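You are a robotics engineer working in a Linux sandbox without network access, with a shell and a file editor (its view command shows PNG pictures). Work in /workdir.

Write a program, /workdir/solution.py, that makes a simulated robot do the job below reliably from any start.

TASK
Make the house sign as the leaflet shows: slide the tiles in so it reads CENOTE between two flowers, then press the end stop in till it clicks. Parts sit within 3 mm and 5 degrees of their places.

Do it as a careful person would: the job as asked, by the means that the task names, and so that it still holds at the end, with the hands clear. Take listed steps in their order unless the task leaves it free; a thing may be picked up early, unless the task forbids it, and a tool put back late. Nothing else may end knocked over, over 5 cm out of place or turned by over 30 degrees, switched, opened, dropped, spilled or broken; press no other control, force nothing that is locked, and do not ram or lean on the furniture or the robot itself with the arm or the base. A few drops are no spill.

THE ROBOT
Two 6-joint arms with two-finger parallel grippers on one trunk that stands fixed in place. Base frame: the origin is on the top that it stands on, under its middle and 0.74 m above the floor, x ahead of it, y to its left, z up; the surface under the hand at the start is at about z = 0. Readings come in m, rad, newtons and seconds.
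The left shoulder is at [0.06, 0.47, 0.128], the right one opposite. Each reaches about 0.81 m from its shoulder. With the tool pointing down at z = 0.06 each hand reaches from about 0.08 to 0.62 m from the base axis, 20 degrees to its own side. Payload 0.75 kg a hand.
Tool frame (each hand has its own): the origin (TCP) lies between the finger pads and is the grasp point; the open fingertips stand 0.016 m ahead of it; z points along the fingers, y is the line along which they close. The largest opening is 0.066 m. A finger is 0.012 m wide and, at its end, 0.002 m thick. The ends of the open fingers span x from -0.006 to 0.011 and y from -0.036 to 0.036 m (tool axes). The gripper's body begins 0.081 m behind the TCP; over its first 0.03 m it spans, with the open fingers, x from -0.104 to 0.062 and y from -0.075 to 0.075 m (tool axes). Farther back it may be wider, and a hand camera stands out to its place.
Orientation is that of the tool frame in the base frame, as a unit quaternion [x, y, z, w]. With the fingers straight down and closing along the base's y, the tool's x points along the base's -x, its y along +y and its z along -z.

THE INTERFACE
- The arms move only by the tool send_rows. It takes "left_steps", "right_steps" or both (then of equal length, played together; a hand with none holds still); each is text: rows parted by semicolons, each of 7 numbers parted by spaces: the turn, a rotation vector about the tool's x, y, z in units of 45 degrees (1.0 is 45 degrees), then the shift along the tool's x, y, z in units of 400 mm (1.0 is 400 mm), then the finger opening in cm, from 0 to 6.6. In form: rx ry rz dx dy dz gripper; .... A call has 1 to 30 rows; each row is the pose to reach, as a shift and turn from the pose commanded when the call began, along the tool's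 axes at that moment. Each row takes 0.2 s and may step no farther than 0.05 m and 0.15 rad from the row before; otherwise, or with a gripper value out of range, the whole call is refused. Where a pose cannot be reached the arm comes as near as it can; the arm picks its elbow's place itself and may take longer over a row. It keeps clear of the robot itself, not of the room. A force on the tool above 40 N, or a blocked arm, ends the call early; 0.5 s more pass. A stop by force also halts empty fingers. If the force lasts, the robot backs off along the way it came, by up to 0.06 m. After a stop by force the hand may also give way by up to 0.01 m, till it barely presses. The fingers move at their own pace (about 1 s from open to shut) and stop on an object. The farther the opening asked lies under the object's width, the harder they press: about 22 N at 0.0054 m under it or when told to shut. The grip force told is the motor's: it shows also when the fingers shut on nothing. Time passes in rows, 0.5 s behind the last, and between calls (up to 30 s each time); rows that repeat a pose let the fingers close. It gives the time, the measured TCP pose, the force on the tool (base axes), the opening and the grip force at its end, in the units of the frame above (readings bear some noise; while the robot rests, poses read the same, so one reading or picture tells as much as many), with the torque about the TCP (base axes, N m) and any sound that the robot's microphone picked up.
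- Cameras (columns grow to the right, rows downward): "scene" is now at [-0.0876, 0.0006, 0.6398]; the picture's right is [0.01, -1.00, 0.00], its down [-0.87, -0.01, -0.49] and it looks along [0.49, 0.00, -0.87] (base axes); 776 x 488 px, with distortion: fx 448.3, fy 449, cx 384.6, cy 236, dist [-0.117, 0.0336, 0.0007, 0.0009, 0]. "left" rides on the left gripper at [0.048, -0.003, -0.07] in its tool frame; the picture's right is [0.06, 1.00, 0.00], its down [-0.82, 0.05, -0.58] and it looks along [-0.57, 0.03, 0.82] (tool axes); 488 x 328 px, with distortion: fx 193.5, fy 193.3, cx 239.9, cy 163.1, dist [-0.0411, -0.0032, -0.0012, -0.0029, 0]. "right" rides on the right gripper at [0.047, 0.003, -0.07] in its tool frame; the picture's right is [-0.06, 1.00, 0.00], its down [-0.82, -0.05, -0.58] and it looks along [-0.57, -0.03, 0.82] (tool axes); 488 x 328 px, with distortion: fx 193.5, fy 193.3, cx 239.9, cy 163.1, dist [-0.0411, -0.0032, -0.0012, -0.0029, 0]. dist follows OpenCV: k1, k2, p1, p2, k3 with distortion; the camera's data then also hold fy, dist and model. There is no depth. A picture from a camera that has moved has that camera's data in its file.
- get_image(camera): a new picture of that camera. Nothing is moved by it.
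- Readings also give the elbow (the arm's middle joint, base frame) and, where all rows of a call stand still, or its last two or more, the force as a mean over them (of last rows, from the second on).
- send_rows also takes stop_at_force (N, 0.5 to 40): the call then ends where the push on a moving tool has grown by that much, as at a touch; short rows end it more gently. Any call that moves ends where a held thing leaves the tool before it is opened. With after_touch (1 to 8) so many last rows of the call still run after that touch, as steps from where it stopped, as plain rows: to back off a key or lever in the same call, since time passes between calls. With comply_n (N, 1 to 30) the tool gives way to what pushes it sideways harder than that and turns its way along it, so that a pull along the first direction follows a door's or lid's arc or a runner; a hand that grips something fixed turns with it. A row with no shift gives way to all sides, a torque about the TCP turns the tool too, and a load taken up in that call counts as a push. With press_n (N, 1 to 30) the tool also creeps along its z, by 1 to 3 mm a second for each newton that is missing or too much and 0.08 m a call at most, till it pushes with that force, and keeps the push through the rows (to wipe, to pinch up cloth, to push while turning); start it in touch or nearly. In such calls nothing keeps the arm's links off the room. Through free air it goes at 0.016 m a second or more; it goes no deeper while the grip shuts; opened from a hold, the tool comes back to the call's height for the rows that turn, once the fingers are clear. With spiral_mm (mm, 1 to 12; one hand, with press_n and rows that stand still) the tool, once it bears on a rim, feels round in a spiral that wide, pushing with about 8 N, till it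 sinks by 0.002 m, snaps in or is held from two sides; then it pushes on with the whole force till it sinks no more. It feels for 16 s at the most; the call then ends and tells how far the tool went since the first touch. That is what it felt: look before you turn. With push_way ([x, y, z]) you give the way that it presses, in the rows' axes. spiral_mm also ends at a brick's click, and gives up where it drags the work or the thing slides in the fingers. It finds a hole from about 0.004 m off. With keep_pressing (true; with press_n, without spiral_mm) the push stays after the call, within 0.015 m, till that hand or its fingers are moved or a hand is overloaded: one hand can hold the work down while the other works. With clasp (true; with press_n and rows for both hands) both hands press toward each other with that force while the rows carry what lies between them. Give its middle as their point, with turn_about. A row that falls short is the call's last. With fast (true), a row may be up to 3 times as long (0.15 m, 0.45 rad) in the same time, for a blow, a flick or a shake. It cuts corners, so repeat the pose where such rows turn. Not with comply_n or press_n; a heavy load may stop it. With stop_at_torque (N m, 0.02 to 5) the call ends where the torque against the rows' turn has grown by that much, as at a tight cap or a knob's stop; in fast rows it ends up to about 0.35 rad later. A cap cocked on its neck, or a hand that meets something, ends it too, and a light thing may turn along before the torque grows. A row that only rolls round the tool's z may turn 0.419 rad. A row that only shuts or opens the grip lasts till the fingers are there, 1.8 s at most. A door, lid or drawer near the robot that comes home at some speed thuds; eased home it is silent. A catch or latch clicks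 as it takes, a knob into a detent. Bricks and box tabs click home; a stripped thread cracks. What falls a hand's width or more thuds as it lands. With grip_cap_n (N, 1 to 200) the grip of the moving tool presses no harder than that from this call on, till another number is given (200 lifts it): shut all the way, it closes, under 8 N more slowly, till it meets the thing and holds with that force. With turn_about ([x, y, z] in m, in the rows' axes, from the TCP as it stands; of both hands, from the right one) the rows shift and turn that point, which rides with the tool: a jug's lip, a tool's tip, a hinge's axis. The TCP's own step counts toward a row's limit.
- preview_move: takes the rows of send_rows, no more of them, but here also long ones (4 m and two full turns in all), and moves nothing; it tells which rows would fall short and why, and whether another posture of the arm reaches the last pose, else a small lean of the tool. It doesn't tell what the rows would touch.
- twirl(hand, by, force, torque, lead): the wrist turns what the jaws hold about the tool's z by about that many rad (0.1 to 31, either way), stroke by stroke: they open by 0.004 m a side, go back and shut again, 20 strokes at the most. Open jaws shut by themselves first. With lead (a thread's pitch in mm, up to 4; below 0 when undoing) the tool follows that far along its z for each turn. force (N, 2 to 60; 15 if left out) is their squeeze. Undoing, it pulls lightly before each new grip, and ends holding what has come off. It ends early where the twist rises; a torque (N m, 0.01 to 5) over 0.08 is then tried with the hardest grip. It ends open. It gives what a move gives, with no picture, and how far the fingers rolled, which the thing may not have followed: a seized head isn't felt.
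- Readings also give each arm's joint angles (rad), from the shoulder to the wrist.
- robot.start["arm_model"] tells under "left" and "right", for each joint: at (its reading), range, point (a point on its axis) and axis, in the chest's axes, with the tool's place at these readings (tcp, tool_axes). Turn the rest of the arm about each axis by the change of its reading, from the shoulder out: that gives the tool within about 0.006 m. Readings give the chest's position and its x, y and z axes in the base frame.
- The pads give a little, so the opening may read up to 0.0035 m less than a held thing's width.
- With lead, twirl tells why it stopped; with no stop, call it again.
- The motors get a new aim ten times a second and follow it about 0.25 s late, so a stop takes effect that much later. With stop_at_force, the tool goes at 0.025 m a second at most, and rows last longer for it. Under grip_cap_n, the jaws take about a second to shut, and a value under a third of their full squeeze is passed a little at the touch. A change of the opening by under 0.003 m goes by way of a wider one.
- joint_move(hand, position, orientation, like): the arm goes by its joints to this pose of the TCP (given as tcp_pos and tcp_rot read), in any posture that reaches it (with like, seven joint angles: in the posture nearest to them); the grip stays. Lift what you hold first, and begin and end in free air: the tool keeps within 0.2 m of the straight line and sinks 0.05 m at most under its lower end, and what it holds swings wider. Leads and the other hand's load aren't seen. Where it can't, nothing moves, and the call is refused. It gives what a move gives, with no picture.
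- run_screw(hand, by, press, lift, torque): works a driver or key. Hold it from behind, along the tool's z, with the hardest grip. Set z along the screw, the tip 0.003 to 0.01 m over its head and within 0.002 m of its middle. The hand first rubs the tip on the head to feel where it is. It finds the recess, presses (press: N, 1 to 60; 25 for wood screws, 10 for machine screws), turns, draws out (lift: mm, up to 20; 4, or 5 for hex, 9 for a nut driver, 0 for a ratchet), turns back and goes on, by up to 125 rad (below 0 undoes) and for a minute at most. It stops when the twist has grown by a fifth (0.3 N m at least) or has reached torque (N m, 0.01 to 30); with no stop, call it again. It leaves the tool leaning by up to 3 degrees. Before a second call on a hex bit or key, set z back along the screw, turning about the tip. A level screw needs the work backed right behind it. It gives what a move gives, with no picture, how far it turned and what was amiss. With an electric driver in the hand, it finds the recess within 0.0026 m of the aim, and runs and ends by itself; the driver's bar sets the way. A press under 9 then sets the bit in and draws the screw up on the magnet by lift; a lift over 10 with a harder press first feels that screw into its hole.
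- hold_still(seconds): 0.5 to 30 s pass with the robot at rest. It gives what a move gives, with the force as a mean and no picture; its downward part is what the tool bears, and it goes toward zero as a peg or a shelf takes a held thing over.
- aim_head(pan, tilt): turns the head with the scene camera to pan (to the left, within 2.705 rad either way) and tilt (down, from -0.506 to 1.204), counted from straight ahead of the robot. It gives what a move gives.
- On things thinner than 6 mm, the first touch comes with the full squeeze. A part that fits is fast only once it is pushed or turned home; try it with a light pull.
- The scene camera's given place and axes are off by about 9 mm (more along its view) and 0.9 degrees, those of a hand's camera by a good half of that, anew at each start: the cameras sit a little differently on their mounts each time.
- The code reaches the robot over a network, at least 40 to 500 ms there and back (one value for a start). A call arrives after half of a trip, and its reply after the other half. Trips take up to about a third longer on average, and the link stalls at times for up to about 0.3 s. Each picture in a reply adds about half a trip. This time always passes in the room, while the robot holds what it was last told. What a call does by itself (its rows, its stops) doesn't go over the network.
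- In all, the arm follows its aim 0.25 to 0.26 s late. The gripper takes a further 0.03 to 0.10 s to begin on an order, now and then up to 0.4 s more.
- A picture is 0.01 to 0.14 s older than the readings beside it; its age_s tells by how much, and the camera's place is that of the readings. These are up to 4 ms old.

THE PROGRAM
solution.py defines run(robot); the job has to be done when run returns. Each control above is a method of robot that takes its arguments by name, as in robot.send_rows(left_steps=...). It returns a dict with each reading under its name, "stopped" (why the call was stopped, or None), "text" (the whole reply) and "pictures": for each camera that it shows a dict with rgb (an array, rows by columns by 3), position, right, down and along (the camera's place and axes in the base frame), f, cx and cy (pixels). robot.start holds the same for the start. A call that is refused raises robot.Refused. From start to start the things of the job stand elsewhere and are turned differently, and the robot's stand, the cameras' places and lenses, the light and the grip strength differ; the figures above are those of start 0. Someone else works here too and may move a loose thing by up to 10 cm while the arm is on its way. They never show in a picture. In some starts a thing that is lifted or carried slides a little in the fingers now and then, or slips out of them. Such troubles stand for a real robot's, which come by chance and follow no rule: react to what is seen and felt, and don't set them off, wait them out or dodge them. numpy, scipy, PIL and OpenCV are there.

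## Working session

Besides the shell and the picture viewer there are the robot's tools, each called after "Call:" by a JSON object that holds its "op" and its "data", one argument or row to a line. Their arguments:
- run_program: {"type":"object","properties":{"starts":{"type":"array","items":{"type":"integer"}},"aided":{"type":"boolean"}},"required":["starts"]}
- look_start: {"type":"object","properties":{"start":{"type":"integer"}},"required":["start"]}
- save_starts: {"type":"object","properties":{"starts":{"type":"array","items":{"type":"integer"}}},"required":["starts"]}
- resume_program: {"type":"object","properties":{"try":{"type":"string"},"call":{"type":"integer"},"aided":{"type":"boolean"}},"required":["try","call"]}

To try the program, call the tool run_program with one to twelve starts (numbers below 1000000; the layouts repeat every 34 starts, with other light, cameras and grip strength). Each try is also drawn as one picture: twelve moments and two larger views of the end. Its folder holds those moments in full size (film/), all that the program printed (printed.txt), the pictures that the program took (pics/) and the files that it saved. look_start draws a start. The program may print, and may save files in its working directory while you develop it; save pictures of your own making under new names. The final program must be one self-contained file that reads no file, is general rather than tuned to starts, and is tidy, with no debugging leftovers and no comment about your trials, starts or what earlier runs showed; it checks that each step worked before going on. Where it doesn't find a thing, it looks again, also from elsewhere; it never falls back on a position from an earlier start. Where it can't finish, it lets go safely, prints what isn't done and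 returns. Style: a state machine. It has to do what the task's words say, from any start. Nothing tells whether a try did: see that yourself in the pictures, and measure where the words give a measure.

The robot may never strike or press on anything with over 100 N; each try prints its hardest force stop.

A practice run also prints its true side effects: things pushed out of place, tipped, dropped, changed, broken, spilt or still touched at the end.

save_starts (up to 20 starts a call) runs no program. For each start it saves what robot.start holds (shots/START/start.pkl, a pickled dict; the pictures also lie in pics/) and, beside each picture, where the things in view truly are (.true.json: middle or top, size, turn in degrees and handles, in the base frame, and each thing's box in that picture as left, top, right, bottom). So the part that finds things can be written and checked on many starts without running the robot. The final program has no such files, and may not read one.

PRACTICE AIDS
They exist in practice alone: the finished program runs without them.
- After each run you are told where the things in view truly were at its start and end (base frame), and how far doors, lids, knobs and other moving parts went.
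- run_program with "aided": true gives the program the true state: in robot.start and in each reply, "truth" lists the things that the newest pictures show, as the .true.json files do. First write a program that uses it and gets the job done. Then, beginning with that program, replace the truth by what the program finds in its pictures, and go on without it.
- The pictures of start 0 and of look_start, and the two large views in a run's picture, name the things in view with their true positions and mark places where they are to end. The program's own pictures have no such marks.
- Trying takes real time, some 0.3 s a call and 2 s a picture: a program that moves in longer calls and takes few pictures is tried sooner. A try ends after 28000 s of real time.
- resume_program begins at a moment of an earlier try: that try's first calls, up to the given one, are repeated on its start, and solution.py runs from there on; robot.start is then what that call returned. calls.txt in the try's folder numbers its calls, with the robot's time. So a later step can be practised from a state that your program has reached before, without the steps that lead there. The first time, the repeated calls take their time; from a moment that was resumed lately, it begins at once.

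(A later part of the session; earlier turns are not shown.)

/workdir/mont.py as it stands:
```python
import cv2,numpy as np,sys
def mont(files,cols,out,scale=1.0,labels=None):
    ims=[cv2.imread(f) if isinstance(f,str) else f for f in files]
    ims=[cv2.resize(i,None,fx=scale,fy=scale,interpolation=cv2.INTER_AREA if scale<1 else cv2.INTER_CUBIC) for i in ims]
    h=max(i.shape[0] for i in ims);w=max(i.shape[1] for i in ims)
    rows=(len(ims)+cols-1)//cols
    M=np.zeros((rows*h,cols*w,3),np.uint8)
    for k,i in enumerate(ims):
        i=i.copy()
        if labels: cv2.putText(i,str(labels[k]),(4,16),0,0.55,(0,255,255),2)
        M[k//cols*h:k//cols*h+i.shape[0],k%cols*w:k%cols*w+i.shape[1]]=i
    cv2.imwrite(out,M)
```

```bash
cd /workdir && cat src/p5_arm.py src/p6_hand.py
```

```text
# ---------------------------------------------------------------- one arm

DOWN = np.diag([-1.0, 1.0, -1.0])
WIDE_OPEN = 66 * MM


class Trouble(Exception):
    """A step did not work out."""


def about(axis, angle):
    return turn(np.eye(3)[axis] * angle)


def read_pose(reply, side):
    return pose(reply[side + "_tcp_pos"], Rotation.from_quat(reply[side + "_tcp_rot"]).as_matrix())


def downward(position, heading=0.0, pitch=0.0):
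    """A tool pose with the fingers down; pitch swings them away from the camera's side."""
    return pose(position, about(2, heading) @ about(1, -pitch) @ DOWN)


def lean_and_heading(tool):
    axis = np.cross(-UP, tool[:3, 2])
    lean = axis * np.arccos(np.clip(-tool[2, 2], -1, 1)) / (np.linalg.norm(axis) + 1e-12)
    return lean, yaw_of(turn(-lean) @ tool[:3, :3] @ DOWN)


def tip_height(tool):
    """The height of the fingertips' lowest corner."""
    return apply(tool, TIP)[2] - abs(tool[2, 0]) * TIP_WIDTH / 2


def raised(tool, by):
    return shift(z=by) @ tool


class Linkage:
    """The arm's geometry: waist, shoulder, elbow, forearm roll, wrist pitch and wrist roll."""

    def __init__(self, start, side):
        model = start["arm_model"][side]
        shoulder, elbow, wrist = np.array(model["point"])[[1, 3, 5]]
        self.shoulder = shoulder + start["chest position"]
        self.upper, self.fore = np.linalg.norm(elbow - shoulder), np.linalg.norm(wrist - elbow)
        self.hand = np.linalg.norm(model["tcp"] - wrist)
        moving = [0, 1, 3, 4, 5, 6]
        self.low, self.high = np.array(model["range"])[moving].T
        bent = self.angles(read_pose(start, side))[1] - model["at"][1]
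        self.low[1:5] = self.low[1] + bent, 0.2, -1.9, 0.2
        self.high[1:4] = self.high[1] + bent, self.high[2] - bent, 1.9

    def tool(self, q):
        upper, fore = about(2, q[0]) @ about(1, q[1]), about(2, q[0]) @ about(1, q[1] + q[2])
        hand = fore @ about(2, q[3]) @ about(1, q[4]) @ about(2, q[5])
        return pose(self.shoulder + self.upper * upper[:, 2] + self.fore * fore[:, 2] + self.hand * hand[:, 2], hand)

    def angles(self, tool):
        x, y, z = wrist = tool[:3, 3] - self.hand * tool[:3, 2] - self.shoulder
        bend = np.arccos(np.clip((wrist @ wrist - self.upper ** 2 - self.fore ** 2) / (2 * self.upper * self.fore), -1, 1))
        lean = np.arctan2(np.hypot(x, y), z) - np.arctan2(self.fore * np.sin(bend), self.upper + self.fore * np.cos(bend))
        waist = np.arctan2(y, x)
        rest = (about(2, waist) @ about(1, lean + bend)).T @ tool[:3, :3]
        return np.array([waist, lean, bend, np.arctan2(rest[1, 2], rest[0, 2]), np.arccos(np.clip(rest[2, 2], -1, 1)),
                         np.arctan2(rest[2, 1], -rest[2, 0])])

    def leeway(self, q):
        return min((q - self.low).min(), (self.high - q).min())

    def sag(self, q):
        """How far the arm's weight turns each soft joint past its command."""
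        roll, wrist = (100 * (self.tool(q - 0.01 * np.eye(6)[joint]) - self.tool(q))[2, 3] for joint in (3, 4))
        fore = self.fore * np.sin(q[1] + q[2])
        reach = self.upper * np.sin(q[1]) + fore
        return np.array([0, 54.5 * reach + 14 * wrist, 22 * fore + 9 * wrist, 38 * roll, 18 * wrist, 0]) / 1000


class Drive:
    """Moves the tool along true paths, leading each joint by what its friction takes."""

    def __init__(self, robot, side):
        self.robot, self.side = robot, side
        self.links = Linkage(robot.start, side)
        self.offsets = np.zeros(6)
        self.aim = None
        self.asked_opening = WIDE_OPEN
        self.take(robot.start)

    def take(self, reply):
        self.reply = reply
        self.read = read_pose(reply, self.side)
        self.q = self.links.angles(self.read)
        self.tool = self.links.tool(self.q + self.offsets)
        self.opening = reply[self.side + "_finger_gap"]

    def joints_for(self, tool):
        return self.links.angles(tool) - self.offsets

    def leeway(self, tool):
        q = self.joints_for(tool)
        return min(self.links.leeway(q), self.links.leeway(q + self.offsets))

    def band(self, q):
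        """The leads of command over reading between which each joint stays still."""
        sag = self.links.sag(q)
        middle = np.array([0, 2.4, 0.4, 0, -0.6, 0.1]) / 1000 - sag
        play = np.array([2.7, 5.2, 3.4, 2.2, 3.0, 3.2]) / 1000 + 0.58 * np.abs(sag)
        return np.array([middle - play, middle + play])

    def anchor(self):
        """Commands the present pose outright, so that later rows start from a known command."""
        aim = self.links.tool(self.q + self.band(self.q).mean(0))
        self.take(self.robot.joint_move(hand=self.side, position=aim[:3, 3].tolist(), like=self.reply[self.side + "_joint angles"],
                                        orientation=Rotation.from_matrix(aim[:3, :3]).as_quat().tolist()))
        self.aim = aim

    def play(self, steps, **options):
        """Sends rows (shift, turn) from the commanded pose, which is unknown until the caller sets it again."""
        text = ";".join(" ".join(f"{v:.6f}" for v in (*step[3:] / (45 * DEG), *step[:3] / 0.4, 100 * self.asked_opening))
                        for step in steps)
        self.aim = None
        self.take(self.robot.send_rows(**{self.side + "_steps": text}, **options))

    def send(self, aims):
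        """Plays commanded poses as rows, with more rows where a step is too long."""
        rows, last = [], self.aim
        for aim in aims:
            step = step_between(last, aim)
            count = int(max(np.linalg.norm(step[:3]) / 0.049, np.linalg.norm(step[3:]) / 0.147)) + 1
            rows += [nudged(last, step * k / count) for k in range(1, count)] + [aim]
            last = aim
        while rows:
            steps = [step_between(self.aim, row) for row in rows[:30]]
            steps = steps[:next((k for k, step in enumerate(steps) if np.linalg.norm(step[3:]) > 2.95), None)]
            self.play(steps)
            if self.reply["stopped"] or "out of reach" in self.reply["text"]:
                raise Trouble(f"the {self.side} arm stopped short ({self.reply['stopped'] or 'out of reach'})")
            self.aim, rows = rows[len(steps) - 1], rows[len(steps):]

    def follow(self, tools):
        """Runs through true poses, one a row, and ends with no pull on any joint."""
        path = [self.q] + [self.joints_for(tool) for tool in tools]
        ways, still = [np.zeros(6)], path[0].copy()
        for q in path[1:]:
            moved = np.abs(q - still) > 0.0008
            ways.append(np.where(moved, np.sign(q - still), ways[-1]))
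            still[moved] = q[moved]
        commands = []
        for q, way in zip(path + path[-1:] * 2, [ways[1], *ways[1:], ways[-1], 0]):
            low, high = self.band(q)
            commands.append(self.links.tool(q + (low + high + way * (high - low)) / 2))
        self.send(commands)

    def line(self, start, goal, speed=1.0, ending=0.08):
        """Poses along a straight way, turning the way round that the wrist allows, and slow at both ends."""
        (lean, heading), (end_lean, end_heading) = lean_and_heading(start), lean_and_heading(goal)
        joints = self.joints_for(goal) - self.joints_for(start)
        swing = joints[0] - joints[5] + wrapped(end_heading - heading - joints[0] + joints[5])
        way = goal[:3, 3] - start[:3, 3]
        size = max(np.linalg.norm(way) / 0.04, np.hypot(swing, np.linalg.norm(end_lean - lean)) / 0.125) / speed + 1e-6
        for count in range(1, 400):
            pace = np.minimum(1, np.minimum(0.5 * np.arange(1, count + 1), ending * 2.5 ** np.arange(count)[::-1]))
            if pace.sum() >= size:
                break
        return [pose(start[:3, 3] + f * way, turn(lean + f * (end_lean - lean)) @ about(2, heading + f * swing) @ DOWN)
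                for f in np.cumsum(pace) / pace.sum()]

    def route(self, goals, speed=1.0):
        tools = [self.tool]
        for number, goal in enumerate(goals, 1):
            tools += self.line(tools[-1], goal, speed, 0.08 if number == len(goals) else 0.4)
        return tools[1:]

    def move(self, *goals, speed=1.0):
        tools = self.route(goals, speed)
        if min(map(self.leeway, tools)) < min(0, self.leeway(self.tool)) - 0.04:
            raise Trouble(f"the {self.side} arm cannot reach that far")
        self.follow(tools)

    def settle(self, goal, level=0.6 * MM, height=1.2 * MM, tries=3):
        """Corrects until the fingertips are this near their place."""
        for _ in range(tries):
            miss = apply(goal, TIP) - apply(self.tool, TIP)
            if np.linalg.norm(miss[:2]) < level and abs(miss[2]) < height:
                return
            self.move(goal)

    def grip(self, opening):
        """Takes any push off the tool, then opens or shuts the fingers."""
        rest = self.links.tool(self.q + self.band(self.q).mean(0))
        if np.linalg.norm(step_between(self.aim, rest)[:3]) > 1.5 * MM:
            self.send([rest])
        self.asked_opening = opening
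        self.send([self.aim])


# ---------------------------------------------------------------- a hand with its camera, among obstacles

HAND_POINTS = MM * np.array(
    [(x, side * y, z) for side in (1, -1) for x, y, z in (
        (4, 38, 16), (20, 62, -36), (-28, 50, -56), (35, 76, -81), (-35, 76, -81), (35, 76, -115), (-35, 76, -115),
        (62, 20, -65), (-104, 25, -95), (-104, 25, -145), (45, 35, -200), (-45, 35, -200))])
POLE_RADIUS, FOOT_RADIUS, FOOT_HEIGHT = 0.025, 0.065, 0.16


class Hand(Drive):
    def __init__(self, robot, side):
        super().__init__(robot, side)
        self.mount = None
        self.leaflet = None
        self.home = downward((0.26, 1.06 * self.links.shoulder[1], 0.2))

    def picture(self):
        return View(self.robot.get_image(camera=self.side)["pictures"][self.side])

    def look(self):
        view = self.picture()
        view.pose = self.tool @ self.mount
        hide_fingers(view, self.tool, self.opening)
        return view

    def find_mount(self):
        """Measures where the camera sits against the fingers, from their outline before the bright floor."""
        for heading, pitch in ((0, 40), (25, 50), (0, 25), (45, 35)):
            self.move(downward(self.home[:3, 3] + (0.08, 0, 0.05), heading * DEG * np.sign(self.home[1, 3]), pitch * DEG))
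            views, openings = [], []
            for opening in (WIDE_OPEN, 30 * MM):
                self.grip(opening)
                views.append(self.picture())
                views[-1].pose = inverse(self.read) @ views[-1].pose
                openings.append(self.opening)
            self.asked_opening = WIDE_OPEN
            fingers, share = fit_fingers(views, openings)
            note(self.side, "mount", share, step_between(np.eye(4), fingers) / U6)  # DEV
            if share > 0.75:
                self.mount = inverse(fingers) @ views[0].pose
                return
        raise Trouble(f"the {self.side} camera does not make out its fingers")

    def clearance(self, tool, load=()):
        """How far the hand and its load keep from the leaflet, the camera's pole and the arm's own foot."""
        points = apply(tool, np.vstack([HAND_POINTS, *load]))
        from_foot = np.linalg.norm(points[:, :2] - self.links.shoulder[:2], axis=1) - FOOT_RADIUS
        least = min(np.linalg.norm(points[:, :2], axis=1).min() - POLE_RADIUS,
                    np.maximum(from_foot, points[:, 2] - FOOT_HEIGHT).min())
        if self.leaflet is not None:
            x, y, z = apply(inverse(self.leaflet), points).T
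            least = min(least, np.max([z * np.sin(LEAFLET_LEAN) - x * np.cos(LEAFLET_LEAN), abs(y) - LEAFLET_WIDTH / 2,
                                       z - LEAFLET_HEIGHT], 0).min())
        return least

    def strain(self, *tools):
        """Nothing for poses with room to spare, more as they near a limit, infinite where they cannot be taken."""
        leeway, clearance = min(map(self.leeway, tools)), min(map(self.clearance, tools))
        if leeway < 0.04 or clearance < 3 * MM:
            return np.inf
        return 10 * max(0, 0.3 - leeway) + 200 * max(0, 20 * MM - clearance)

    def at_height(self, tool, height):
        """The pose drawn back along the fingers until their tips are at least this high, and kept within reach."""
        tool = tool @ shift(z=min(0, (height - apply(tool, TIP)[2]) / tool[2, 2]))
        inward = (self.links.shoulder - tool[:3, 3]) * (1, 1, 0)
        for _ in range(12):
            if self.joints_for(tool)[2] > 0.25:
                break
            tool = pose(5 * MM * inward / np.linalg.norm(inward)) @ tool
        return tool

    def travel(self, goal, height, load=()):
        """Goes up, across at that height and down to the goal, by a detour where the way is tight."""
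        first, last = self.at_height(self.tool, height), self.at_height(goal, height)
        wanted = min(15 * MM, self.clearance(first, load) - 2 * MM, self.clearance(last, load) - 2 * MM)

        def aside(tool, by):
            middle = np.array([0.27, 0.6 * self.links.shoulder[1], tool[2, 3]]) - tool[:3, 3]
            middle[1] *= tool[0, 3] < 0.27
            return pose(middle * min(1, by / (np.linalg.norm(middle) + 1e-9))) @ tool

        best = None
        for early, late in sorted(itertools.product((0, 0.04, 0.08, 0.14), repeat=2), key=sum):
            goals = [self.tool]
            for tool in (first, aside(first, early), aside(last, late), last):
                if np.linalg.norm(step_between(goals[-1], tool)) > 3 * MM and np.linalg.norm(step_between(goal, tool)) > 3 * MM:
                    goals.append(tool)
            tools = self.route(goals[1:] + [goal])
            room = min(self.clearance(tool, load) for tool in tools) - (min(map(self.leeway, tools)) < -0.03)
            if best is None or room > best[0]:
                best = room, goals[1:] + [goal]
            if room >= wanted:
                break
        self.move(*best[1])


def calibrate(scene, tiles, looks):
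    """Finds the arms' joint offsets, the scene camera's true pose and the tiles' places from all sightings.

    A look is (hand, joint angles, {tile's number: its pose in the camera's axes}); the scene's has no hand.
    Gives the offsets by hand, the step that corrects the scene camera, and the tiles' poses.
    """
    hands = list(dict.fromkeys(hand for hand, _, _ in looks if hand))
    blocks = ([np.array([1, 2, 2, 2.5, 2.5, 3]) * DEG] * len(hands) + [(0.008, 0.008, 0.014, *[0.9 * DEG] * 3)] * 1
              + [(0.1, 0.1, 0.1, 1, 1, 1)] * len(tiles) + [(*[0.5 * MM] * 3, *[0.2 * DEG] * 3)] * len(looks))
    spread = np.concatenate(blocks)
    near = [any(hand and number in seen for hand, _, seen in looks) for number in range(len(tiles))]

    def unpack(x):
        x = (x * spread).reshape(-1, 6)
        return (dict(zip(hands, x)), x[len(hands)], [nudged(t, step) for t, step in zip(tiles, x[len(hands) + 1:])], x[-len(looks):])

    def corners(tile):
        points = apply(tile, tile_corners())
        return (points[:, :2] / points[:, 2:]).ravel()

    def misses(x, levels):
        offsets, correction, places, wobbles = unpack(x)
        groups = []
        for (hand, q, seen), wobble in zip(looks, wobbles):
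            camera = nudged(hand.links.tool(q + offsets[hand]), wobble) @ hand.mount if hand else nudged(scene, correction)
            groups += [(corners(inverse(camera) @ places[number]) - corners(tile)) / (0.002 if hand else 0.0008)
                       for number, tile in seen.items()]
        for place, level in zip(places, levels):
            lie = np.array([place[2, 3] - (level or 17 * MM), place[0, 2], place[1, 2]])
            groups.append(lie / ((0.5 * MM, 0.4 * DEG, 0.4 * DEG) if level else (5 * MM, 4 * DEG, 4 * DEG)))
        return groups

    x, levels = np.zeros(len(spread)), [None] * len(tiles)
    for tolerance in (100, 20, 6, 3, 2, 2, 2):
        if tolerance <= 3:
            places = unpack(x)[2]
            flat = [seen and tilt_of(place) < 3 * DEG for place, seen in zip(places, near)]
            rack = np.median([place[2, 3] for place, is_flat in zip(places, flat) if is_flat] or [0])
            levels = [is_flat and (RACK_FACE if place[2, 3] > rack - 6 * MM else TILE_THICKNESS) for place, is_flat in zip(places, flat)]
        groups = misses(x, levels)
        weights = np.concatenate([np.full(len(g), 1 / (1 + np.mean(g ** 2) / tolerance ** 2)) for g in groups])
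        rest = np.concatenate(groups)
        slopes = np.stack([np.concatenate(misses(x + 1e-5 * step, levels)) - rest for step in np.eye(len(x))], 1) / 1e-5
        x -= np.linalg.solve((slopes.T * weights) @ slopes + np.eye(len(x)), (slopes.T * weights) @ rest + x)
    note("calibration", np.array([np.sqrt(np.mean(g ** 2)) for g in misses(x, levels)]), levels)  # DEV
    return unpack(x)[:3]
```

```bash
cd /workdir && cat src/p8_job.py
```

```text
# ---------------------------------------------------------------- the job

FACE_UP = pose(rotation=np.array([[0, -1, 0], [-1, 0, 0], [0, 0, -1.0]]))
TILE_OPENING, SLIDE_OPENING, TILE_SQUEEZE = 57 * MM, 53 * MM, 38 * MM
LAY_X, SLID_X, HOME_X = 42 * MM, -31 * MM, -33 * MM
LOOK_HEIGHT = 45 * MM
MOST_TROUBLES = 14


@dataclass(eq=False)
class Tile:
    kind: str
    pose: np.ndarray


def tile_hold(flip, pitch, along=0.0):
    """A tile's pose in tool axes when it is gripped across its width, the tips level with its back."""
    depth = TILE_THICKNESS - TIP_WIDTH / 2 * abs(np.sin(pitch))
    return pose(TIP) @ spin(y=pitch) @ FACE_UP @ spin(z=flip * np.pi) @ shift(0, along, depth)


def like(thing, other):
    """The pose, turned half round if that brings it nearer the other's."""
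    return thing @ spin(z=np.pi) if thing[:2, 0] @ other[:2, 0] < 0 else thing


class Job:
    """A state machine: each state is a method that checks its own work and gives the next state."""

    def __init__(self, robot):
        self.robot = robot
        self.hands = [Hand(robot, side) for side in ("left", "right")]
        self.correction = np.zeros(6)
        self.frame = None
        self.tiles = []
        self.count = 0
        self.hand = self.tile = self.hold = self.relay = None
        self.troubles = 0

    def run(self):
        state = self.prepare
        while state:
            note("==", state.__name__, self.count, self.hand and self.hand.side, self.robot.last.get("time_s"))  # DEV
            try:
                state = state()
            except (Trouble, self.robot.Refused) as trouble:
                print(f"{state.__name__}: {trouble}")
                note("TROUBLE", trouble)  # DEV
                self.troubles += 1
                state = self.recover if self.troubles <= 6 else None

    # -- seeing

    def overview(self):
        view = View(self.robot.get_image(camera="scene")["pictures"]["scene"])
        view.pose = nudged(view.pose, self.correction)
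        return view

    def note_leaflet(self, view):
        leaflet = find_leaflet(view)
        for hand in self.hands:
            hand.leaflet = hand.leaflet if leaflet is None else leaflet

    def spot_tile(self, view, tile, reach):
        """The pose of a tile that should lie within reach of its last known place, or None."""
        x, y, z = tile.pose[:3, 3]
        fit = fit_tile(view, tile.kind, tile.pose)
        if fit[1] < 0.9 or gap(fit[0], tile.pose) > 25 * MM:
            size = reach + 0.06
            others = [t.pose for t in self.tiles if t is not tile and t.kind == tile.kind]
            found = [place for _, place, _ in find_tiles(view, [tile.kind], (x - size, x + size, y - size, y + size), z, 3)
                     if gap(place, tile.pose) < reach and all(gap(place, other) > 35 * MM for other in others)]
            if not found:
                return None
            fit = fit_tile(view, tile.kind, min(found, key=lambda place: gap(place, tile.pose)))
        note("spot", tile.kind, fit[1], fit[2], step_between(tile.pose, fit[0]) / U6)  # DEV
        if fit[1] < 0.8 or fit[2] < 0.45:
            return None
        return like(fit[0], tile.pose) if tile.kind in SAME_UPSIDE_DOWN else fit[0]

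    def spot_frame(self, view, by_slot=False):
        """The frame's pose from a hand's picture, which need not show the slot."""
        spread = (6 * MM, 6 * MM, 2 * MM, DEG / 2, DEG / 2, 1.5 * DEG)
        along = step_between(self.frame, fit_frame(view, self.frame, spread, (14, 8, 4), True)[0])[0]
        fits = [fit_frame(view, self.frame @ shift(along, across * MM), spread, (6, 4, 2, 2), True) for across in range(-6, 7, 2)]
        frame, shares = max(fits, key=lambda fit: sum(count * share for count, share in fit[1].values()))
        note("frame", {k: (int(a), round(float(b), 2)) for k, (a, b) in shares.items()}, step_between(self.frame, frame) / U6)  # DEV
        support = {name: count * share * (share > 0.45) for name, (count, share) in shares.items()}
        if support["rim"] + support["lip"] < 8 or (by_slot and support["slot"] < 5):
            raise Trouble("the frame is not where it was")
        return levelled(frame)

    def look_past_tile(self):
        """Measures how the tile sits between the fingers. Gives the view with the tile hidden."""
        view, expected = self.hand.look(), self.hand.tool @ self.hold
        for slid, swung in itertools.product((0, 12 * MM, -12 * MM), (0, 15 * DEG, -15 * DEG)):
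            tile, likeness, _ = fit_tile(view, self.tile.kind, expected @ shift(y=slid) @ spin(x=swung))
            note("held", likeness, step_between(expected, tile) / U6)  # DEV
            if likeness > 0.8:
                self.hold = inverse(self.hand.tool) @ tile
                hide_tile(view, tile)
                return view
        raise Trouble("the tile is not between the fingers")

    def in_channel(self, x, lift=0.0):
        return self.frame @ shift(x, 0, TILE_THICKNESS + lift)

    def lies_in_channel(self, place):
        x, y, z, roll, pitch, yaw = step_between(self.in_channel(0), place)
        return (HOME_X - 15 * MM < x < MOUTH_END and abs(y) < 3 * MM and abs(z) < 3 * MM
                and abs(roll) < 1.6 * DEG and abs(pitch) < 2.5 * DEG and abs(yaw) < 4 * DEG)

    def height_over(self, start, goal):
        """The height of what lies near the way between two poses."""
        top = FLOOR + LIP_TOP + 10 * MM
        way = start[:2, 3] + np.linspace(0, 1, 20)[:, None] * (goal - start)[:2, 3]
        for tile in self.tiles:
            if np.linalg.norm(way - tile.pose[:2, 3], axis=1).min() < 0.14:
                top = max(top, apply(tile.pose, tile_corners())[:, 2].max())
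        return top

    def go(self, hand, goal):
        """Brings an empty hand to a pose, the other one out of its way."""
        for other in self.hands:
            if other is not hand:
                self.park(other)
        hand.travel(goal, self.height_over(hand.tool, goal) + 25 * MM)

    def park(self, hand):
        if np.linalg.norm(step_between(hand.tool, hand.home)) > 0.05:
            hand.travel(hand.home, 0.08)

    def carry(self, place):
        """Carries the held tile low over the table to a place."""
        hand = self.hand
        goal = place @ inverse(self.hold)
        load = apply(self.hold, tile_corners(depth=TILE_THICKNESS))
        hang = max(apply(tool, TIP)[2] - apply(tool, load)[:, 2].min() for tool in (hand.tool, goal))
        hand.travel(goal, self.height_over(hand.tool, goal) + hang + 12 * MM, [load])
        self.check_grip()

    def check_grip(self):
        if not TILE_WIDTH - 6 * MM < self.hand.opening < TILE_WIDTH + 3 * MM:
            raise Trouble("no tile is in the fingers")

    # -- planning

    def best_hold(self, hand, tile, places):
        """The easiest way for a hand to take a tile and bring it to these places, as (cost, hold)."""
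        options = []
        for flip, pitch in itertools.product((0, 1), np.arange(-32, 33, 8) * DEG):
            hold = tile_hold(flip, pitch)
            grasp, goals = tile @ inverse(hold), [place @ inverse(hold) for place in places]
            strain = hand.strain(grasp, grasp @ shift(z=-LOOK_HEIGHT), *goals, *(raised(goal, 30 * MM) for goal in goals))
            roll = abs(hand.joints_for(grasp)[5]) + abs(hand.joints_for(grasp)[5] - hand.joints_for(goals[0])[5])
            options.append((strain + 4 * abs(pitch) + 2 * np.linalg.norm(lean_and_heading(grasp)[0]) + 0.15 * roll, hold))
        return min(options, key=lambda option: option[0])

    def plan_tile(self, tile):
        """The easiest way to the mouth, as (cost, hand, hold, the place on the lips where the other hand takes over)."""
        mouth = [self.in_channel(LAY_X), self.in_channel(SLID_X)]
        options = [(*self.best_hold(hand, tile.pose, mouth), hand, None) for hand in self.hands]
        if min(option[0] for option in options) > 4:
            spots = sorted(np.arange(CLOSED_END + 0.04, -0.06, 0.04), key=lambda x: abs(self.in_channel(x)[1, 3]))[:4]
            for x, way, (giver, taker) in itertools.product(spots, (0, np.pi), (self.hands, self.hands[::-1])):
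                relay = shift(x, 0, LIP_TOP + TILE_THICKNESS) @ spin(z=way)
                cost, hold = self.best_hold(giver, tile.pose, [self.frame @ relay])
                if np.isfinite(cost):
                    options.append((3 + cost + self.best_hold(taker, self.frame @ relay, mouth)[0], hold, giver, relay))
        return min(options, key=lambda option: option[0])

    # -- states

    def prepare(self):
        for hand in sorted(self.hands, key=lambda hand: -abs(hand.tool[1, 3])):
            hand.anchor()
            hand.find_mount()
            hand.move(hand.home)
        self.robot.aim_head(pan=0.0, tilt=1.05)
        return self.calibrate

    def calibrate(self):
        """Each hand looks at the tiles from several poses, which ties the arms and the cameras together."""
        scene = self.overview()
        self.note_leaflet(scene)
        self.tiles = [Tile(kind, place) for kind, place, _ in find_tiles(scene, sorted(set(SIGN)), TABLE)]
        looks = [(None, None, {number: inverse(scene.pose) @ tile.pose for number, tile in enumerate(self.tiles)})]
        for hand in self.hands:
            side = np.sign(hand.home[1, 3])
            reach = {tile: gap(tile.pose, pose(hand.links.shoulder)) for tile in self.tiles}
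            near, far = (min(reach, key=lambda tile: abs(reach[tile] - best)) for best in (0.3, 0.52))
            for tile, heading, pitch in ((far, 0, 10), (far, -80, 0), (near, -80, 0), (near, 10, -10)):
                goal = downward((*tile.pose[:2, 3], 0.1), side * heading * DEG, pitch * DEG) @ shift(x=0.01)
                while (hand.clearance(goal) < 0.04 or hand.leeway(goal) < 0.15) and goal[0, 3] > 0.25:
                    goal = shift(-0.01) @ goal
                self.go(hand, goal)
                view = hand.look()
                seen = {number: self.spot_tile(view, other, 0.045) for number, other in enumerate(self.tiles)
                        if gap(other.pose, goal) < 0.13}
                looks.append((hand, hand.q, {number: inverse(view.pose) @ place for number, place in seen.items() if place is not None}))
        offsets, correction, places = calibrate(scene.pose, [tile.pose for tile in self.tiles], looks)
        note("offsets", [o / DEG for o in offsets.values()], correction / U6, *("\n%s %s" % (t.kind, step_between(np.eye(4), p) / U6) for t, p in zip(self.tiles, places)))  # DEV
        self.correction = correction
        for hand in self.hands:
            hand.offsets = offsets[hand]
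            hand.take(hand.reply)
        return self.survey

    def survey(self):
        """Finds everything anew, and how far the sign has got."""
        for hand in self.hands:
            self.park(hand)
        view = self.overview()
        self.note_leaflet(view)
        found = find_tiles(view, sorted(set(SIGN)), TABLE)
        frame = find_frame(view, [place for _, place, _ in found], self.frame)
        if frame is None:
            raise Trouble("the frame is not in sight")
        self.frame, known, self.tiles, number = frame, self.tiles, [], 0
        for kind, place, _ in sorted(found, key=lambda fit: (inverse(frame) @ fit[1])[0, 3]):
            if kind in SAME_UPSIDE_DOWN:
                before = [tile.pose for tile in known if tile.kind == kind and gap(tile.pose, place) < 0.12]
                place = like(place, min(before, key=lambda other: gap(other, place), default=spin(z=-np.pi / 2)))
            x, y, _ = apply(inverse(frame), view.on_level(place[:3, 3], frame[2, 3] + TILE_THICKNESS))
            on_lips = any(gap(tile.pose, place) < 0.02 and tile.pose[2, 3] > FLOOR + LIP_TOP + 3 * MM for tile in known)
            in_line = CLOSED_END < x < LIP_END and abs(y) < 3.5 * MM and abs((inverse(frame) @ place)[1, 0]) < 0.06 and not on_lips
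            note("in line", kind, x / MM, y / MM, in_line)  # DEV
            if in_line and kind in SIGN[number:self.count]:
                number = SIGN.index(kind, number) + 1
            else:
                self.tiles.append(Tile(kind, place))
        note("survey", self.count, step_between(np.eye(4), self.frame) / U6, *("\n%s %s" % (t.kind, step_between(np.eye(4), t.pose) / U6) for t in self.tiles))  # DEV
        return self.fetch_tile if self.count < len(SIGN) else self.stop_pictures

    def fetch_tile(self):
        plans = {tile: self.plan_tile(tile) for tile in self.tiles if tile.kind == SIGN[self.count]}
        if not plans:
            raise Trouble(f"tile {SIGN[self.count]} is not in sight")
        self.tile = tile = min(plans, key=lambda tile: plans[tile][0])
        cost, self.hold, self.hand, self.relay = plans[tile]
        hand = self.hand
        note("plan", tile.kind, cost, hand.side, turn_vector(self.hold @ inverse(tile_hold(0, 0))) / DEG, self.relay is not None)  # DEV
        if not np.isfinite(cost):
            raise Trouble(f"tile {tile.kind} is out of reach")
        hand.asked_opening = WIDE_OPEN
        self.go(hand, tile.pose @ inverse(self.hold) @ shift(z=-LOOK_HEIGHT))
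        expected, seen = tile.pose, self.spot_tile(hand.look(), tile, 0.13)
        if seen is None:
            raise Trouble(f"tile {tile.kind} is not where it was")
        tile.pose = levelled(seen) if tilt_of(seen) < 3 * DEG else seen
        step = step_between(expected, tile.pose)
        if np.linalg.norm(step[:3]) > 15 * MM or np.linalg.norm(step[3:]) > 10 * DEG:
            return self.fetch_tile
        if self.lies_in_channel(tile.pose):
            return self.push_tile
        grasp = tile.pose @ inverse(self.hold)
        hand.asked_opening = TILE_OPENING
        hand.move(grasp @ shift(z=-25 * MM), grasp @ shift(z=0.5 * MM))
        for _ in range(3):
            miss = apply(inverse(grasp) @ hand.tool, TIP) - TIP
            note("grasp miss", miss / MM)  # DEV
            if abs(miss[2]) < 1.2 * MM or miss[2] < -4.5 * MM:
                break
            hand.move(grasp @ shift(z=1 * MM if miss[2] < 0 else 0))
        if miss[2] < -2.5 * MM:
            raise Trouble("the fingers do not get down beside the tile")
        self.hold = inverse(hand.tool) @ tile.pose
        self.hold[1, 3] = 0
        hand.grip(TILE_SQUEEZE)
        note("gripped", hand.opening / MM, hand.reply[hand.side + "_gripper_force"])  # DEV
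        self.check_grip()
        self.tiles.remove(tile)
        return self.lay_tile if self.relay is None else self.pass_tile

    def set_down(self, place, height, by_slot):
        """Lowers the held tile onto a place of the frame, from a last look at that height, and lets go.

        Gives the frame as last seen.
        """
        hand = self.hand
        self.carry(raised(self.frame @ place, 28 * MM))
        frame = self.spot_frame(self.look_past_tile(), by_slot)
        hand.move(raised(frame @ place, height) @ inverse(self.hold))
        first = frame  # DEV
        frame = levelled(fit_frame(self.look_past_tile(), frame, [0.5 * MM] * 3 + [0.2 * DEG] * 3, (4, 2, 2), True)[0])
        note("refined", step_between(first, frame) / U6)  # DEV
        hand.settle(raised(frame @ place, height) @ inverse(self.hold), 0.5 * MM, 2 * MM)
        note("above", step_between(frame @ place, hand.tool @ self.hold) / U6)  # DEV
        hand.move(raised(frame @ place, -2.5 * MM) @ inverse(self.hold), speed=0.5)
        note("down", step_between(frame @ place, hand.tool @ self.hold) / U6)  # DEV
        hand.grip(SLIDE_OPENING)
        self.tiles.append(self.tile)
        self.tile.pose = hand.tool @ self.hold
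        self.look_past_tile()
        self.tile.pose = hand.tool @ self.hold
        note("laid", step_between(frame @ place, self.tile.pose) / U6, "tip", apply(inverse(frame) @ hand.tool, TIP) / MM)  # DEV
        return frame

    def pass_tile(self):
        """Lays the tile across the frame's lips for the other hand."""
        self.set_down(self.relay, 8 * MM, False)
        self.hand.grip(TILE_OPENING)
        return self.fetch_tile

    def lay_tile(self):
        self.frame = self.set_down(shift(LAY_X, 0, TILE_THICKNESS), 9 * MM, True)
        if not self.lies_in_channel(self.tile.pose):
            raise Trouble("the tile does not lie flat in the mouth")
        return self.slide_tile

    def put_back(self):
        """Lays the held tile where it was taken from."""
        self.carry(raised(self.tile.pose, 6 * MM))
        self.hand.move(raised(self.tile.pose, -1 * MM) @ inverse(self.hold), speed=0.5)
        self.hand.grip(TILE_OPENING)
        self.tiles.append(self.tile)
        return self.survey

    def shove(self, end):
        """Takes the fingertips along the channel to an end, a little above its floor, and draws them out."""
        hand, start = self.hand, self.hand.tool
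        x, y, _ = apply(inverse(self.frame) @ start, TIP)
        rise = self.tile.pose[2, 3] - 5 * MM - tip_height(start)
        for part in np.linspace(0, 1, 2 + int(abs(end - x) / (28 * MM))):
            goal = pose(self.frame[:3, :3] @ (part * (end - x), -y, rise)) @ start
            hand.move(goal, speed=0.3)
            lag, _, height = (apply(hand.tool, TIP) - apply(goal, TIP)) @ self.frame[:3, :3]
            note("shove", part, lag / MM, height / MM, hand.reply[hand.side + "_force"])  # DEV
            if lag > 7 * MM:
                break
            if part < 1:
                hand.settle(goal, np.inf, 1.2 * MM, 2)
        back = pose(self.frame[:3, 0] * 2 * MM) @ hand.tool
        hand.move(back, raised(back, 20 * MM), pose(self.frame[:3, 0] * 20 * MM) @ raised(back, 50 * MM))

    def look_in_channel(self):
        """Measures the frame and the newest tile in it. Gives how far along the channel that tile lies."""
        view = self.hand.look()
        self.frame = self.spot_frame(view)
        hide_lips(view, self.frame)
        seen = self.spot_tile(view, self.tile, 0.08)
        note("in channel", None if seen is None else step_between(self.in_channel(0), seen) / U6)  # DEV
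        if seen is None or not self.lies_in_channel(seen):
            raise Trouble("the tile does not lie in the channel")
        self.tile.pose = seen
        return apply(inverse(self.frame), seen[:3, 3])[0]

    def slide_tile(self):
        """Slides the tile under the lips between the loose fingers; the front one pushes the others on."""
        end = SLID_X + (13 * MM if self.count == len(SIGN) - 1 else 0)
        self.shove(end - (SLIDE_OPENING - TILE_WIDTH) / 2)
        self.tile.pose = self.in_channel(end)
        self.hand.asked_opening = WIDE_OPEN
        return self.push_tile

    def push_tile(self):
        """Checks that the tile is well in, the last one right home, and else pushes it on with the shut fingertips."""
        hand, last = self.hand, self.count == len(SIGN) - 1
        for extra in np.array([3.5, 5, 7, 9]) * MM:
            x = self.look_in_channel()
            if x < (HOME_X + 1 * MM if last else SLID_X + 5 * MM):
                self.tiles.remove(self.tile)
                self.count += 1
                return self.stop_pictures if last else self.fetch_tile
            behind = self.in_channel(x + TILE_WIDTH / 2 + 13 * MM, 3 * MM)
            cost, hold = self.best_hold(hand, behind, [self.in_channel(-10 * MM)])
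            if not np.isfinite(cost):
                raise Trouble("the fingers cannot get behind the tile")
            hand.asked_opening = 0
            self.go(hand, raised(behind, 20 * MM) @ inverse(hold))
            hand.grip(0)
            hand.move(behind @ inverse(hold), speed=0.5)
            self.shove((HOME_X - extra if last else SLID_X - 2 * MM) + TILE_WIDTH / 2 + 2.5 * MM)
            self.tile.pose = self.in_channel(HOME_X)
            hand.grip(WIDE_OPEN)
        raise Trouble("the tile does not go further in")

    def recover(self):
        for hand in self.hands:
            if hand.aim is None:
                hand.play([np.r_[hand.read[2, :3] * 0.02 * k, 0, 0, 0] for k in (1, 2, 3)])
                hand.anchor()
        if self.hand and self.hand.asked_opening == TILE_SQUEEZE and self.hand.opening > TILE_WIDTH - 6 * MM and self.tile not in self.tiles:
            return self.put_back
        for hand in self.hands:
            if hand.asked_opening < SLIDE_OPENING:
                hand.grip(TILE_OPENING)
        return self.survey


def run(robot):
    Job(robot).run()
```

```bash
cd /workdir && cat dev_tail.py dev_extra.py V.py vw.py nt.sh; ls runs
```

```text
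import pickle, time, traceback
np.set_printoptions(precision=2, suppress=True, linewidth=200)
U6 = np.array([MM] * 3 + [DEG] * 3)
_notes = []
def note(*a):
    _notes.append('[%d] ' % len(_R.log) + ' '.join('%.2f' % x if isinstance(x, float) else str(x) for x in a))
class Logged:
    def __init__(s, robot):
        s._r = robot; s.start = robot.start; s.Refused = robot.Refused; s.log = []; s.last = {}
    def __getattr__(s, name):
        f = getattr(s._r, name)
        def call(**k):
            r = f(**k)
            if name == 'get_image': r['state'] = s.last
            else:
                s.last = {**s.last, **{a: b for a, b in r.items() if a not in ('pictures', 'text', 'truth')}}
                odd = [l for l in r['text'].split('\n') if not l.startswith(('left_', 'right_', 'time_s', 'chest', 'head pan', 'left joints', 'right joints'))]
            s.log.append((name, k, r))
            if name != 'get_image' and odd: note('TEXT', r['stopped'], odd)
            return r
        return call
_views = []
def _keep(cls, name):
    f = getattr(cls, name)
    def g(self, *a, **k):
        v = f(self, *a, **k)
        _views.append(dict(n=len(_R.log), pose=v.pose.copy(), side=getattr(self, 'side', 'scene'), tool=getattr(self, 'tool', None), opening=getattr(self, 'opening', None),
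                           frame=_J.frame, hold=_J.hold, kind=_J.tile and _J.tile.kind))
        return v
    setattr(cls, name, g)
_keep(Hand, 'look'); _keep(Job, 'overview')
def run(robot):
    global _R, _J
    _R = Logged(robot); _J = Job(_R)
    try:
        _J.run()
    except Exception:
        note(traceback.format_exc()); print(traceback.format_exc()[-500:])
    finally:
        open('notes.txt', 'w').write('\n'.join(_notes) + '\n')
        pickle.dump((_R.start, _R.log), open('log.pkl', 'wb')); pickle.dump(_views, open('views.pkl', 'wb')); pickle.dump(_moves, open('moves.pkl', 'wb'))
_moves = []
_follow = Drive.follow
def _f(self, tools):
    q0, learned, free = self.q.copy(), np.zeros((2, 6)), True
    _follow(self, tools)
    _moves.append(dict(n=len(_R.log), side=self.side, q0=q0, path=np.array([self.joints_for(t) for t in tools]), q=self.q.copy(), free=free, learned=learned, band=self.band(self.q), opening=self.opening))
Drive.follow = _f
def _stop_pictures(self):
    T = self.robot.start.get('truth')
    if not T: return None
    c = [t for t in T if 'stop' in t['name']][0]; hand = self.hands[1]; hand.asked_opening = WIDE_OPEN
    for heading, pitch, z in ((0, 0, .06), (60, 0, .06), (120, 0, .06), (180, 0, .06), (-90, 0, .06), (0, 35, .05), (90, 35, .05), (-90, 35, .05)):
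        g = downward((*c['centre'][:2], z), wrapped((c['yaw'] + heading) * DEG), pitch * DEG) @ shift(.01 - pitch * .0007)
        if np.isfinite(hand.strain(g)) and apply(g, HAND_POINTS)[:, 2].min() > .038:
            self.go(hand, g); hand.look(); note('stop picture', heading, pitch)
    self.park(hand); self.overview()
Job.stop_pictures = _stop_pictures
import glob,pickle,json,time
for _f in sorted(glob.glob('/workdir/src/p[0-9]*.py'),key=lambda f:f.split('_')[0]): exec(compile(open(_f).read(),_f,'exec'))
U6=np.array([MM]*3+[DEG]*3); note=print
np.set_printoptions(precision=2,suppress=True,linewidth=200)
from mont import mont
from lg import pics
def shot(s): return pickle.load(open(f'/workdir/shots/{s}/start.pkl','rb'))
def truth(s): return json.load(open(f'/workdir/shots/{s}/pics/000_scene.true.json'))['things']
KINDS='*CENOTE*'
ORDER='*CENOTE*'
def overlay(v,segs,box=None,s=4,gam=.6,pad=25):
    px=np.concatenate([v.project(np.array(x)) for x in segs]); 
    if box is None: box=(max(0,int(px[:,0].min())-pad),int(px[:,0].max())+pad,max(0,int(px[:,1].min())-pad),int(px[:,1].max())+pad)
    x0,x1,y0,y1=box; im=v.rgb[y0:y1,x0:x1,::-1]; im=cv2.resize((255*np.clip(im/220.,0,1)**gam).astype(np.uint8),None,fx=s,fy=s,interpolation=cv2.INTER_CUBIC)
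    for a,b in segs:
        a,b=np.array(a),np.array(b); n=max(3,int(np.linalg.norm(b-a)/.004))
        for p in v.project(a+(b-a)*np.linspace(0,1,n)[:,None]): cv2.circle(im,(int((p[0]-x0+.5)*s),int((p[1]-y0+.5)*s)),1,(0,0,255),-1)
    return im
def fsegs(v,F): return [apply(F,np.array(e[:2])) for e in frame_outline(apply(inverse(F),v.pose[:3,3]))]
from V import *
import sys
def load(run):
    st,log,P=pics(run); views=pickle.load(open(f'runs/{run}/views.pkl','rb'))
    byn={p['n']+1:p for p in P}; out={}
    for w in views:
        v=View(byn[w['n']]); v.pose=w['pose']; v.info=w; v.truth=byn[w['n']]['truth']
        if w['tool'] is not None: hide_fingers(v,w['tool'],w['opening'])
        out[w['n']]=v
    return out
def full(v,segs=(),s=2,gam=.6):
    h,w=v.clear.shape
    return overlay(v,list(segs) or [np.array([v.pose[:3,3]+v.pose[:3,2],v.pose[:3,3]+1.01*v.pose[:3,2]])],(0,w,0,h),s,gam)
if __name__=='__main__':
    ims=[];lab=[]
    for a in sys.argv[1:]:
        run,ns=a.split(':'); V=load(run)
        for n in ns.split(','):
            v=V[int(n)]; F=v.info['frame']
            ims.append(full(v,fsegs(v,F) if F is not None else (),s=2 if v.clear.shape[0]<400 else 1)); lab.append(f'{run} {n}')
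    mont(ims,2 if len(ims)>1 else 1,'v/vw.png',labels=lab)
#!/bin/bash
# nt.sh run from to
awk -v a=$2 -v b=$3 '/^\[[0-9]+\]/{n=substr($1,2)+0} n>=a && n<=b' runs/$1/notes.txt | grep -v "in line" | sed "s/'//g; s/  */ /g" | cut -c1-${4:-170}
002_start1
004_start0
005_start0
006_start0
006_start10
006_start5
007_start0
007_start1
007_start3
007_start5
007_start6
007_start7
008_start0
008_start10
008_start4
009_start0
009_start10
009_start2
009_start22
009_start25
009_start4
010_start0
010_start10
010_start2
010_start25
011_start0
011_start10
011_start12
011_start15
011_start17
011_start2
011_start25
011_start30
```

```bash
cd /workdir && export OMP_NUM_THREADS=1 && python vw.py 011_start2:114,128 011_start0:157,197 && python -c "
import cv2; im=cv2.imread('v/vw.png'); print(im.shape); cv2.imwrite('v/vw.png',cv2.resize(im,None,fx=.75,fy=.75,interpolation=cv2.INTER_AREA))"; cat mont.py lg.py; grep -n "frame" runs/011_start2/notes.txt | cut -c1-220 | head -30
```

```text
(1312, 1952, 3)
import cv2,numpy as np,sys
def mont(files,cols,out,scale=1.0,labels=None):
    ims=[cv2.imread(f) if isinstance(f,str) else f for f in files]
    ims=[cv2.resize(i,None,fx=scale,fy=scale,interpolation=cv2.INTER_AREA if scale<1 else cv2.INTER_CUBIC) for i in ims]
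    h=max(i.shape[0] for i in ims);w=max(i.shape[1] for i in ims)
    rows=(len(ims)+cols-1)//cols
    M=np.zeros((rows*h,cols*w,3),np.uint8)
    for k,i in enumerate(ims):
        i=i.copy()
        if labels: cv2.putText(i,str(labels[k]),(4,16),0,0.55,(0,255,255),2)
        M[k//cols*h:k//cols*h+i.shape[0],k%cols*w:k%cols*w+i.shape[1]]=i
    cv2.imwrite(out,M)
import pickle,numpy as np
def pics(run):
    st,log=pickle.load(open(f'/workdir/runs/{run}/log.pkl','rb'))
    out=[]
    for n,(name,k,r) in enumerate(log):
        if name=='get_image':
            p=dict(r['pictures'][k['camera']]); p.update(cam=k['camera'],tag=r.get('tag'),state=r.get('state'),truth=r.get('truth'),n=n); out.append(p)
    return st,log,out
52:[42] frame {'rim': (87, 0.95), 'end': (29, 1.0), 'slot': (32, 0.94), 'lip': (52, 1.0)} [ 0.42 -0.1   0.51 -0.18 -0.34  0.31]
66:[58] frame {'rim': (1, 1.0), 'end': (0, 0.0), 'slot': (23, 0.87), 'lip': (22, 0.91)} [ 0.97  2.06 -0.19  0.03 -0.    0.04]
79:[70] frame {'rim': (69, 0.97), 'end': (29, 1.0), 'slot': (32, 0.97), 'lip': (71, 1.0)} [-0.9   0.45  0.22 -0.11  0.53  0.18]
89:[78] frame {'rim': (4, 0.75), 'end': (0, 0.0), 'slot': (21, 1.0), 'lip': (25, 1.0)} [ 0.9  -0.31  0.01 -0.05  0.01 -0.27]
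102:[91] frame {'rim': (79, 0.95), 'end': (29, 1.0), 'slot': (32, 1.0), 'lip': (73, 0.78)} [-1.02  0.44 -0.27 -0.09  0.49  0.17]
138:[114] frame {'rim': (0, 0.0), 'end': (0, 0.0), 'slot': (25, 0.44), 'lip': (24, 0.96)} [-2.7   1.94 -0.03 -0.   -0.    0.14]
139:[114] TROUBLE the frame is not where it was
164:[128] frame {'rim': (0, 0.0), 'end': (0, 0.0), 'slot': (26, 0.42), 'lip': (23, 0.96)} [-1.9   2.17 -0.03 -0.   -0.    0.01]
165:[128] TROUBLE the frame is not where it was
191:[143] frame {'rim': (0, 0.0), 'end': (0, 0.0), 'slot': (27, 0.44), 'lip': (24, 1.0)} [-1.58  2.27 -0.07 -0.02 -0.    0.08]
192:[143] TROUBLE the frame is not where it was
219:[155] frame {'rim': (0, 0.0), 'end': (1, 0.0), 'slot': (25, 0.44), 'lip': (23, 1.0)} [-1.62  2.1  -0.   -0.   -0.    0.  ]
220:[155] TROUBLE the frame is not where it was
244:[166] frame {'rim': (1, 1.0), 'end': (0, 0.0), 'slot': (25, 0.44), 'lip': (23, 1.0)} [-1.43  2.14 -0.2  -0.02 -0.    0.02]
245:[166] TROUBLE the frame is not where it was
```

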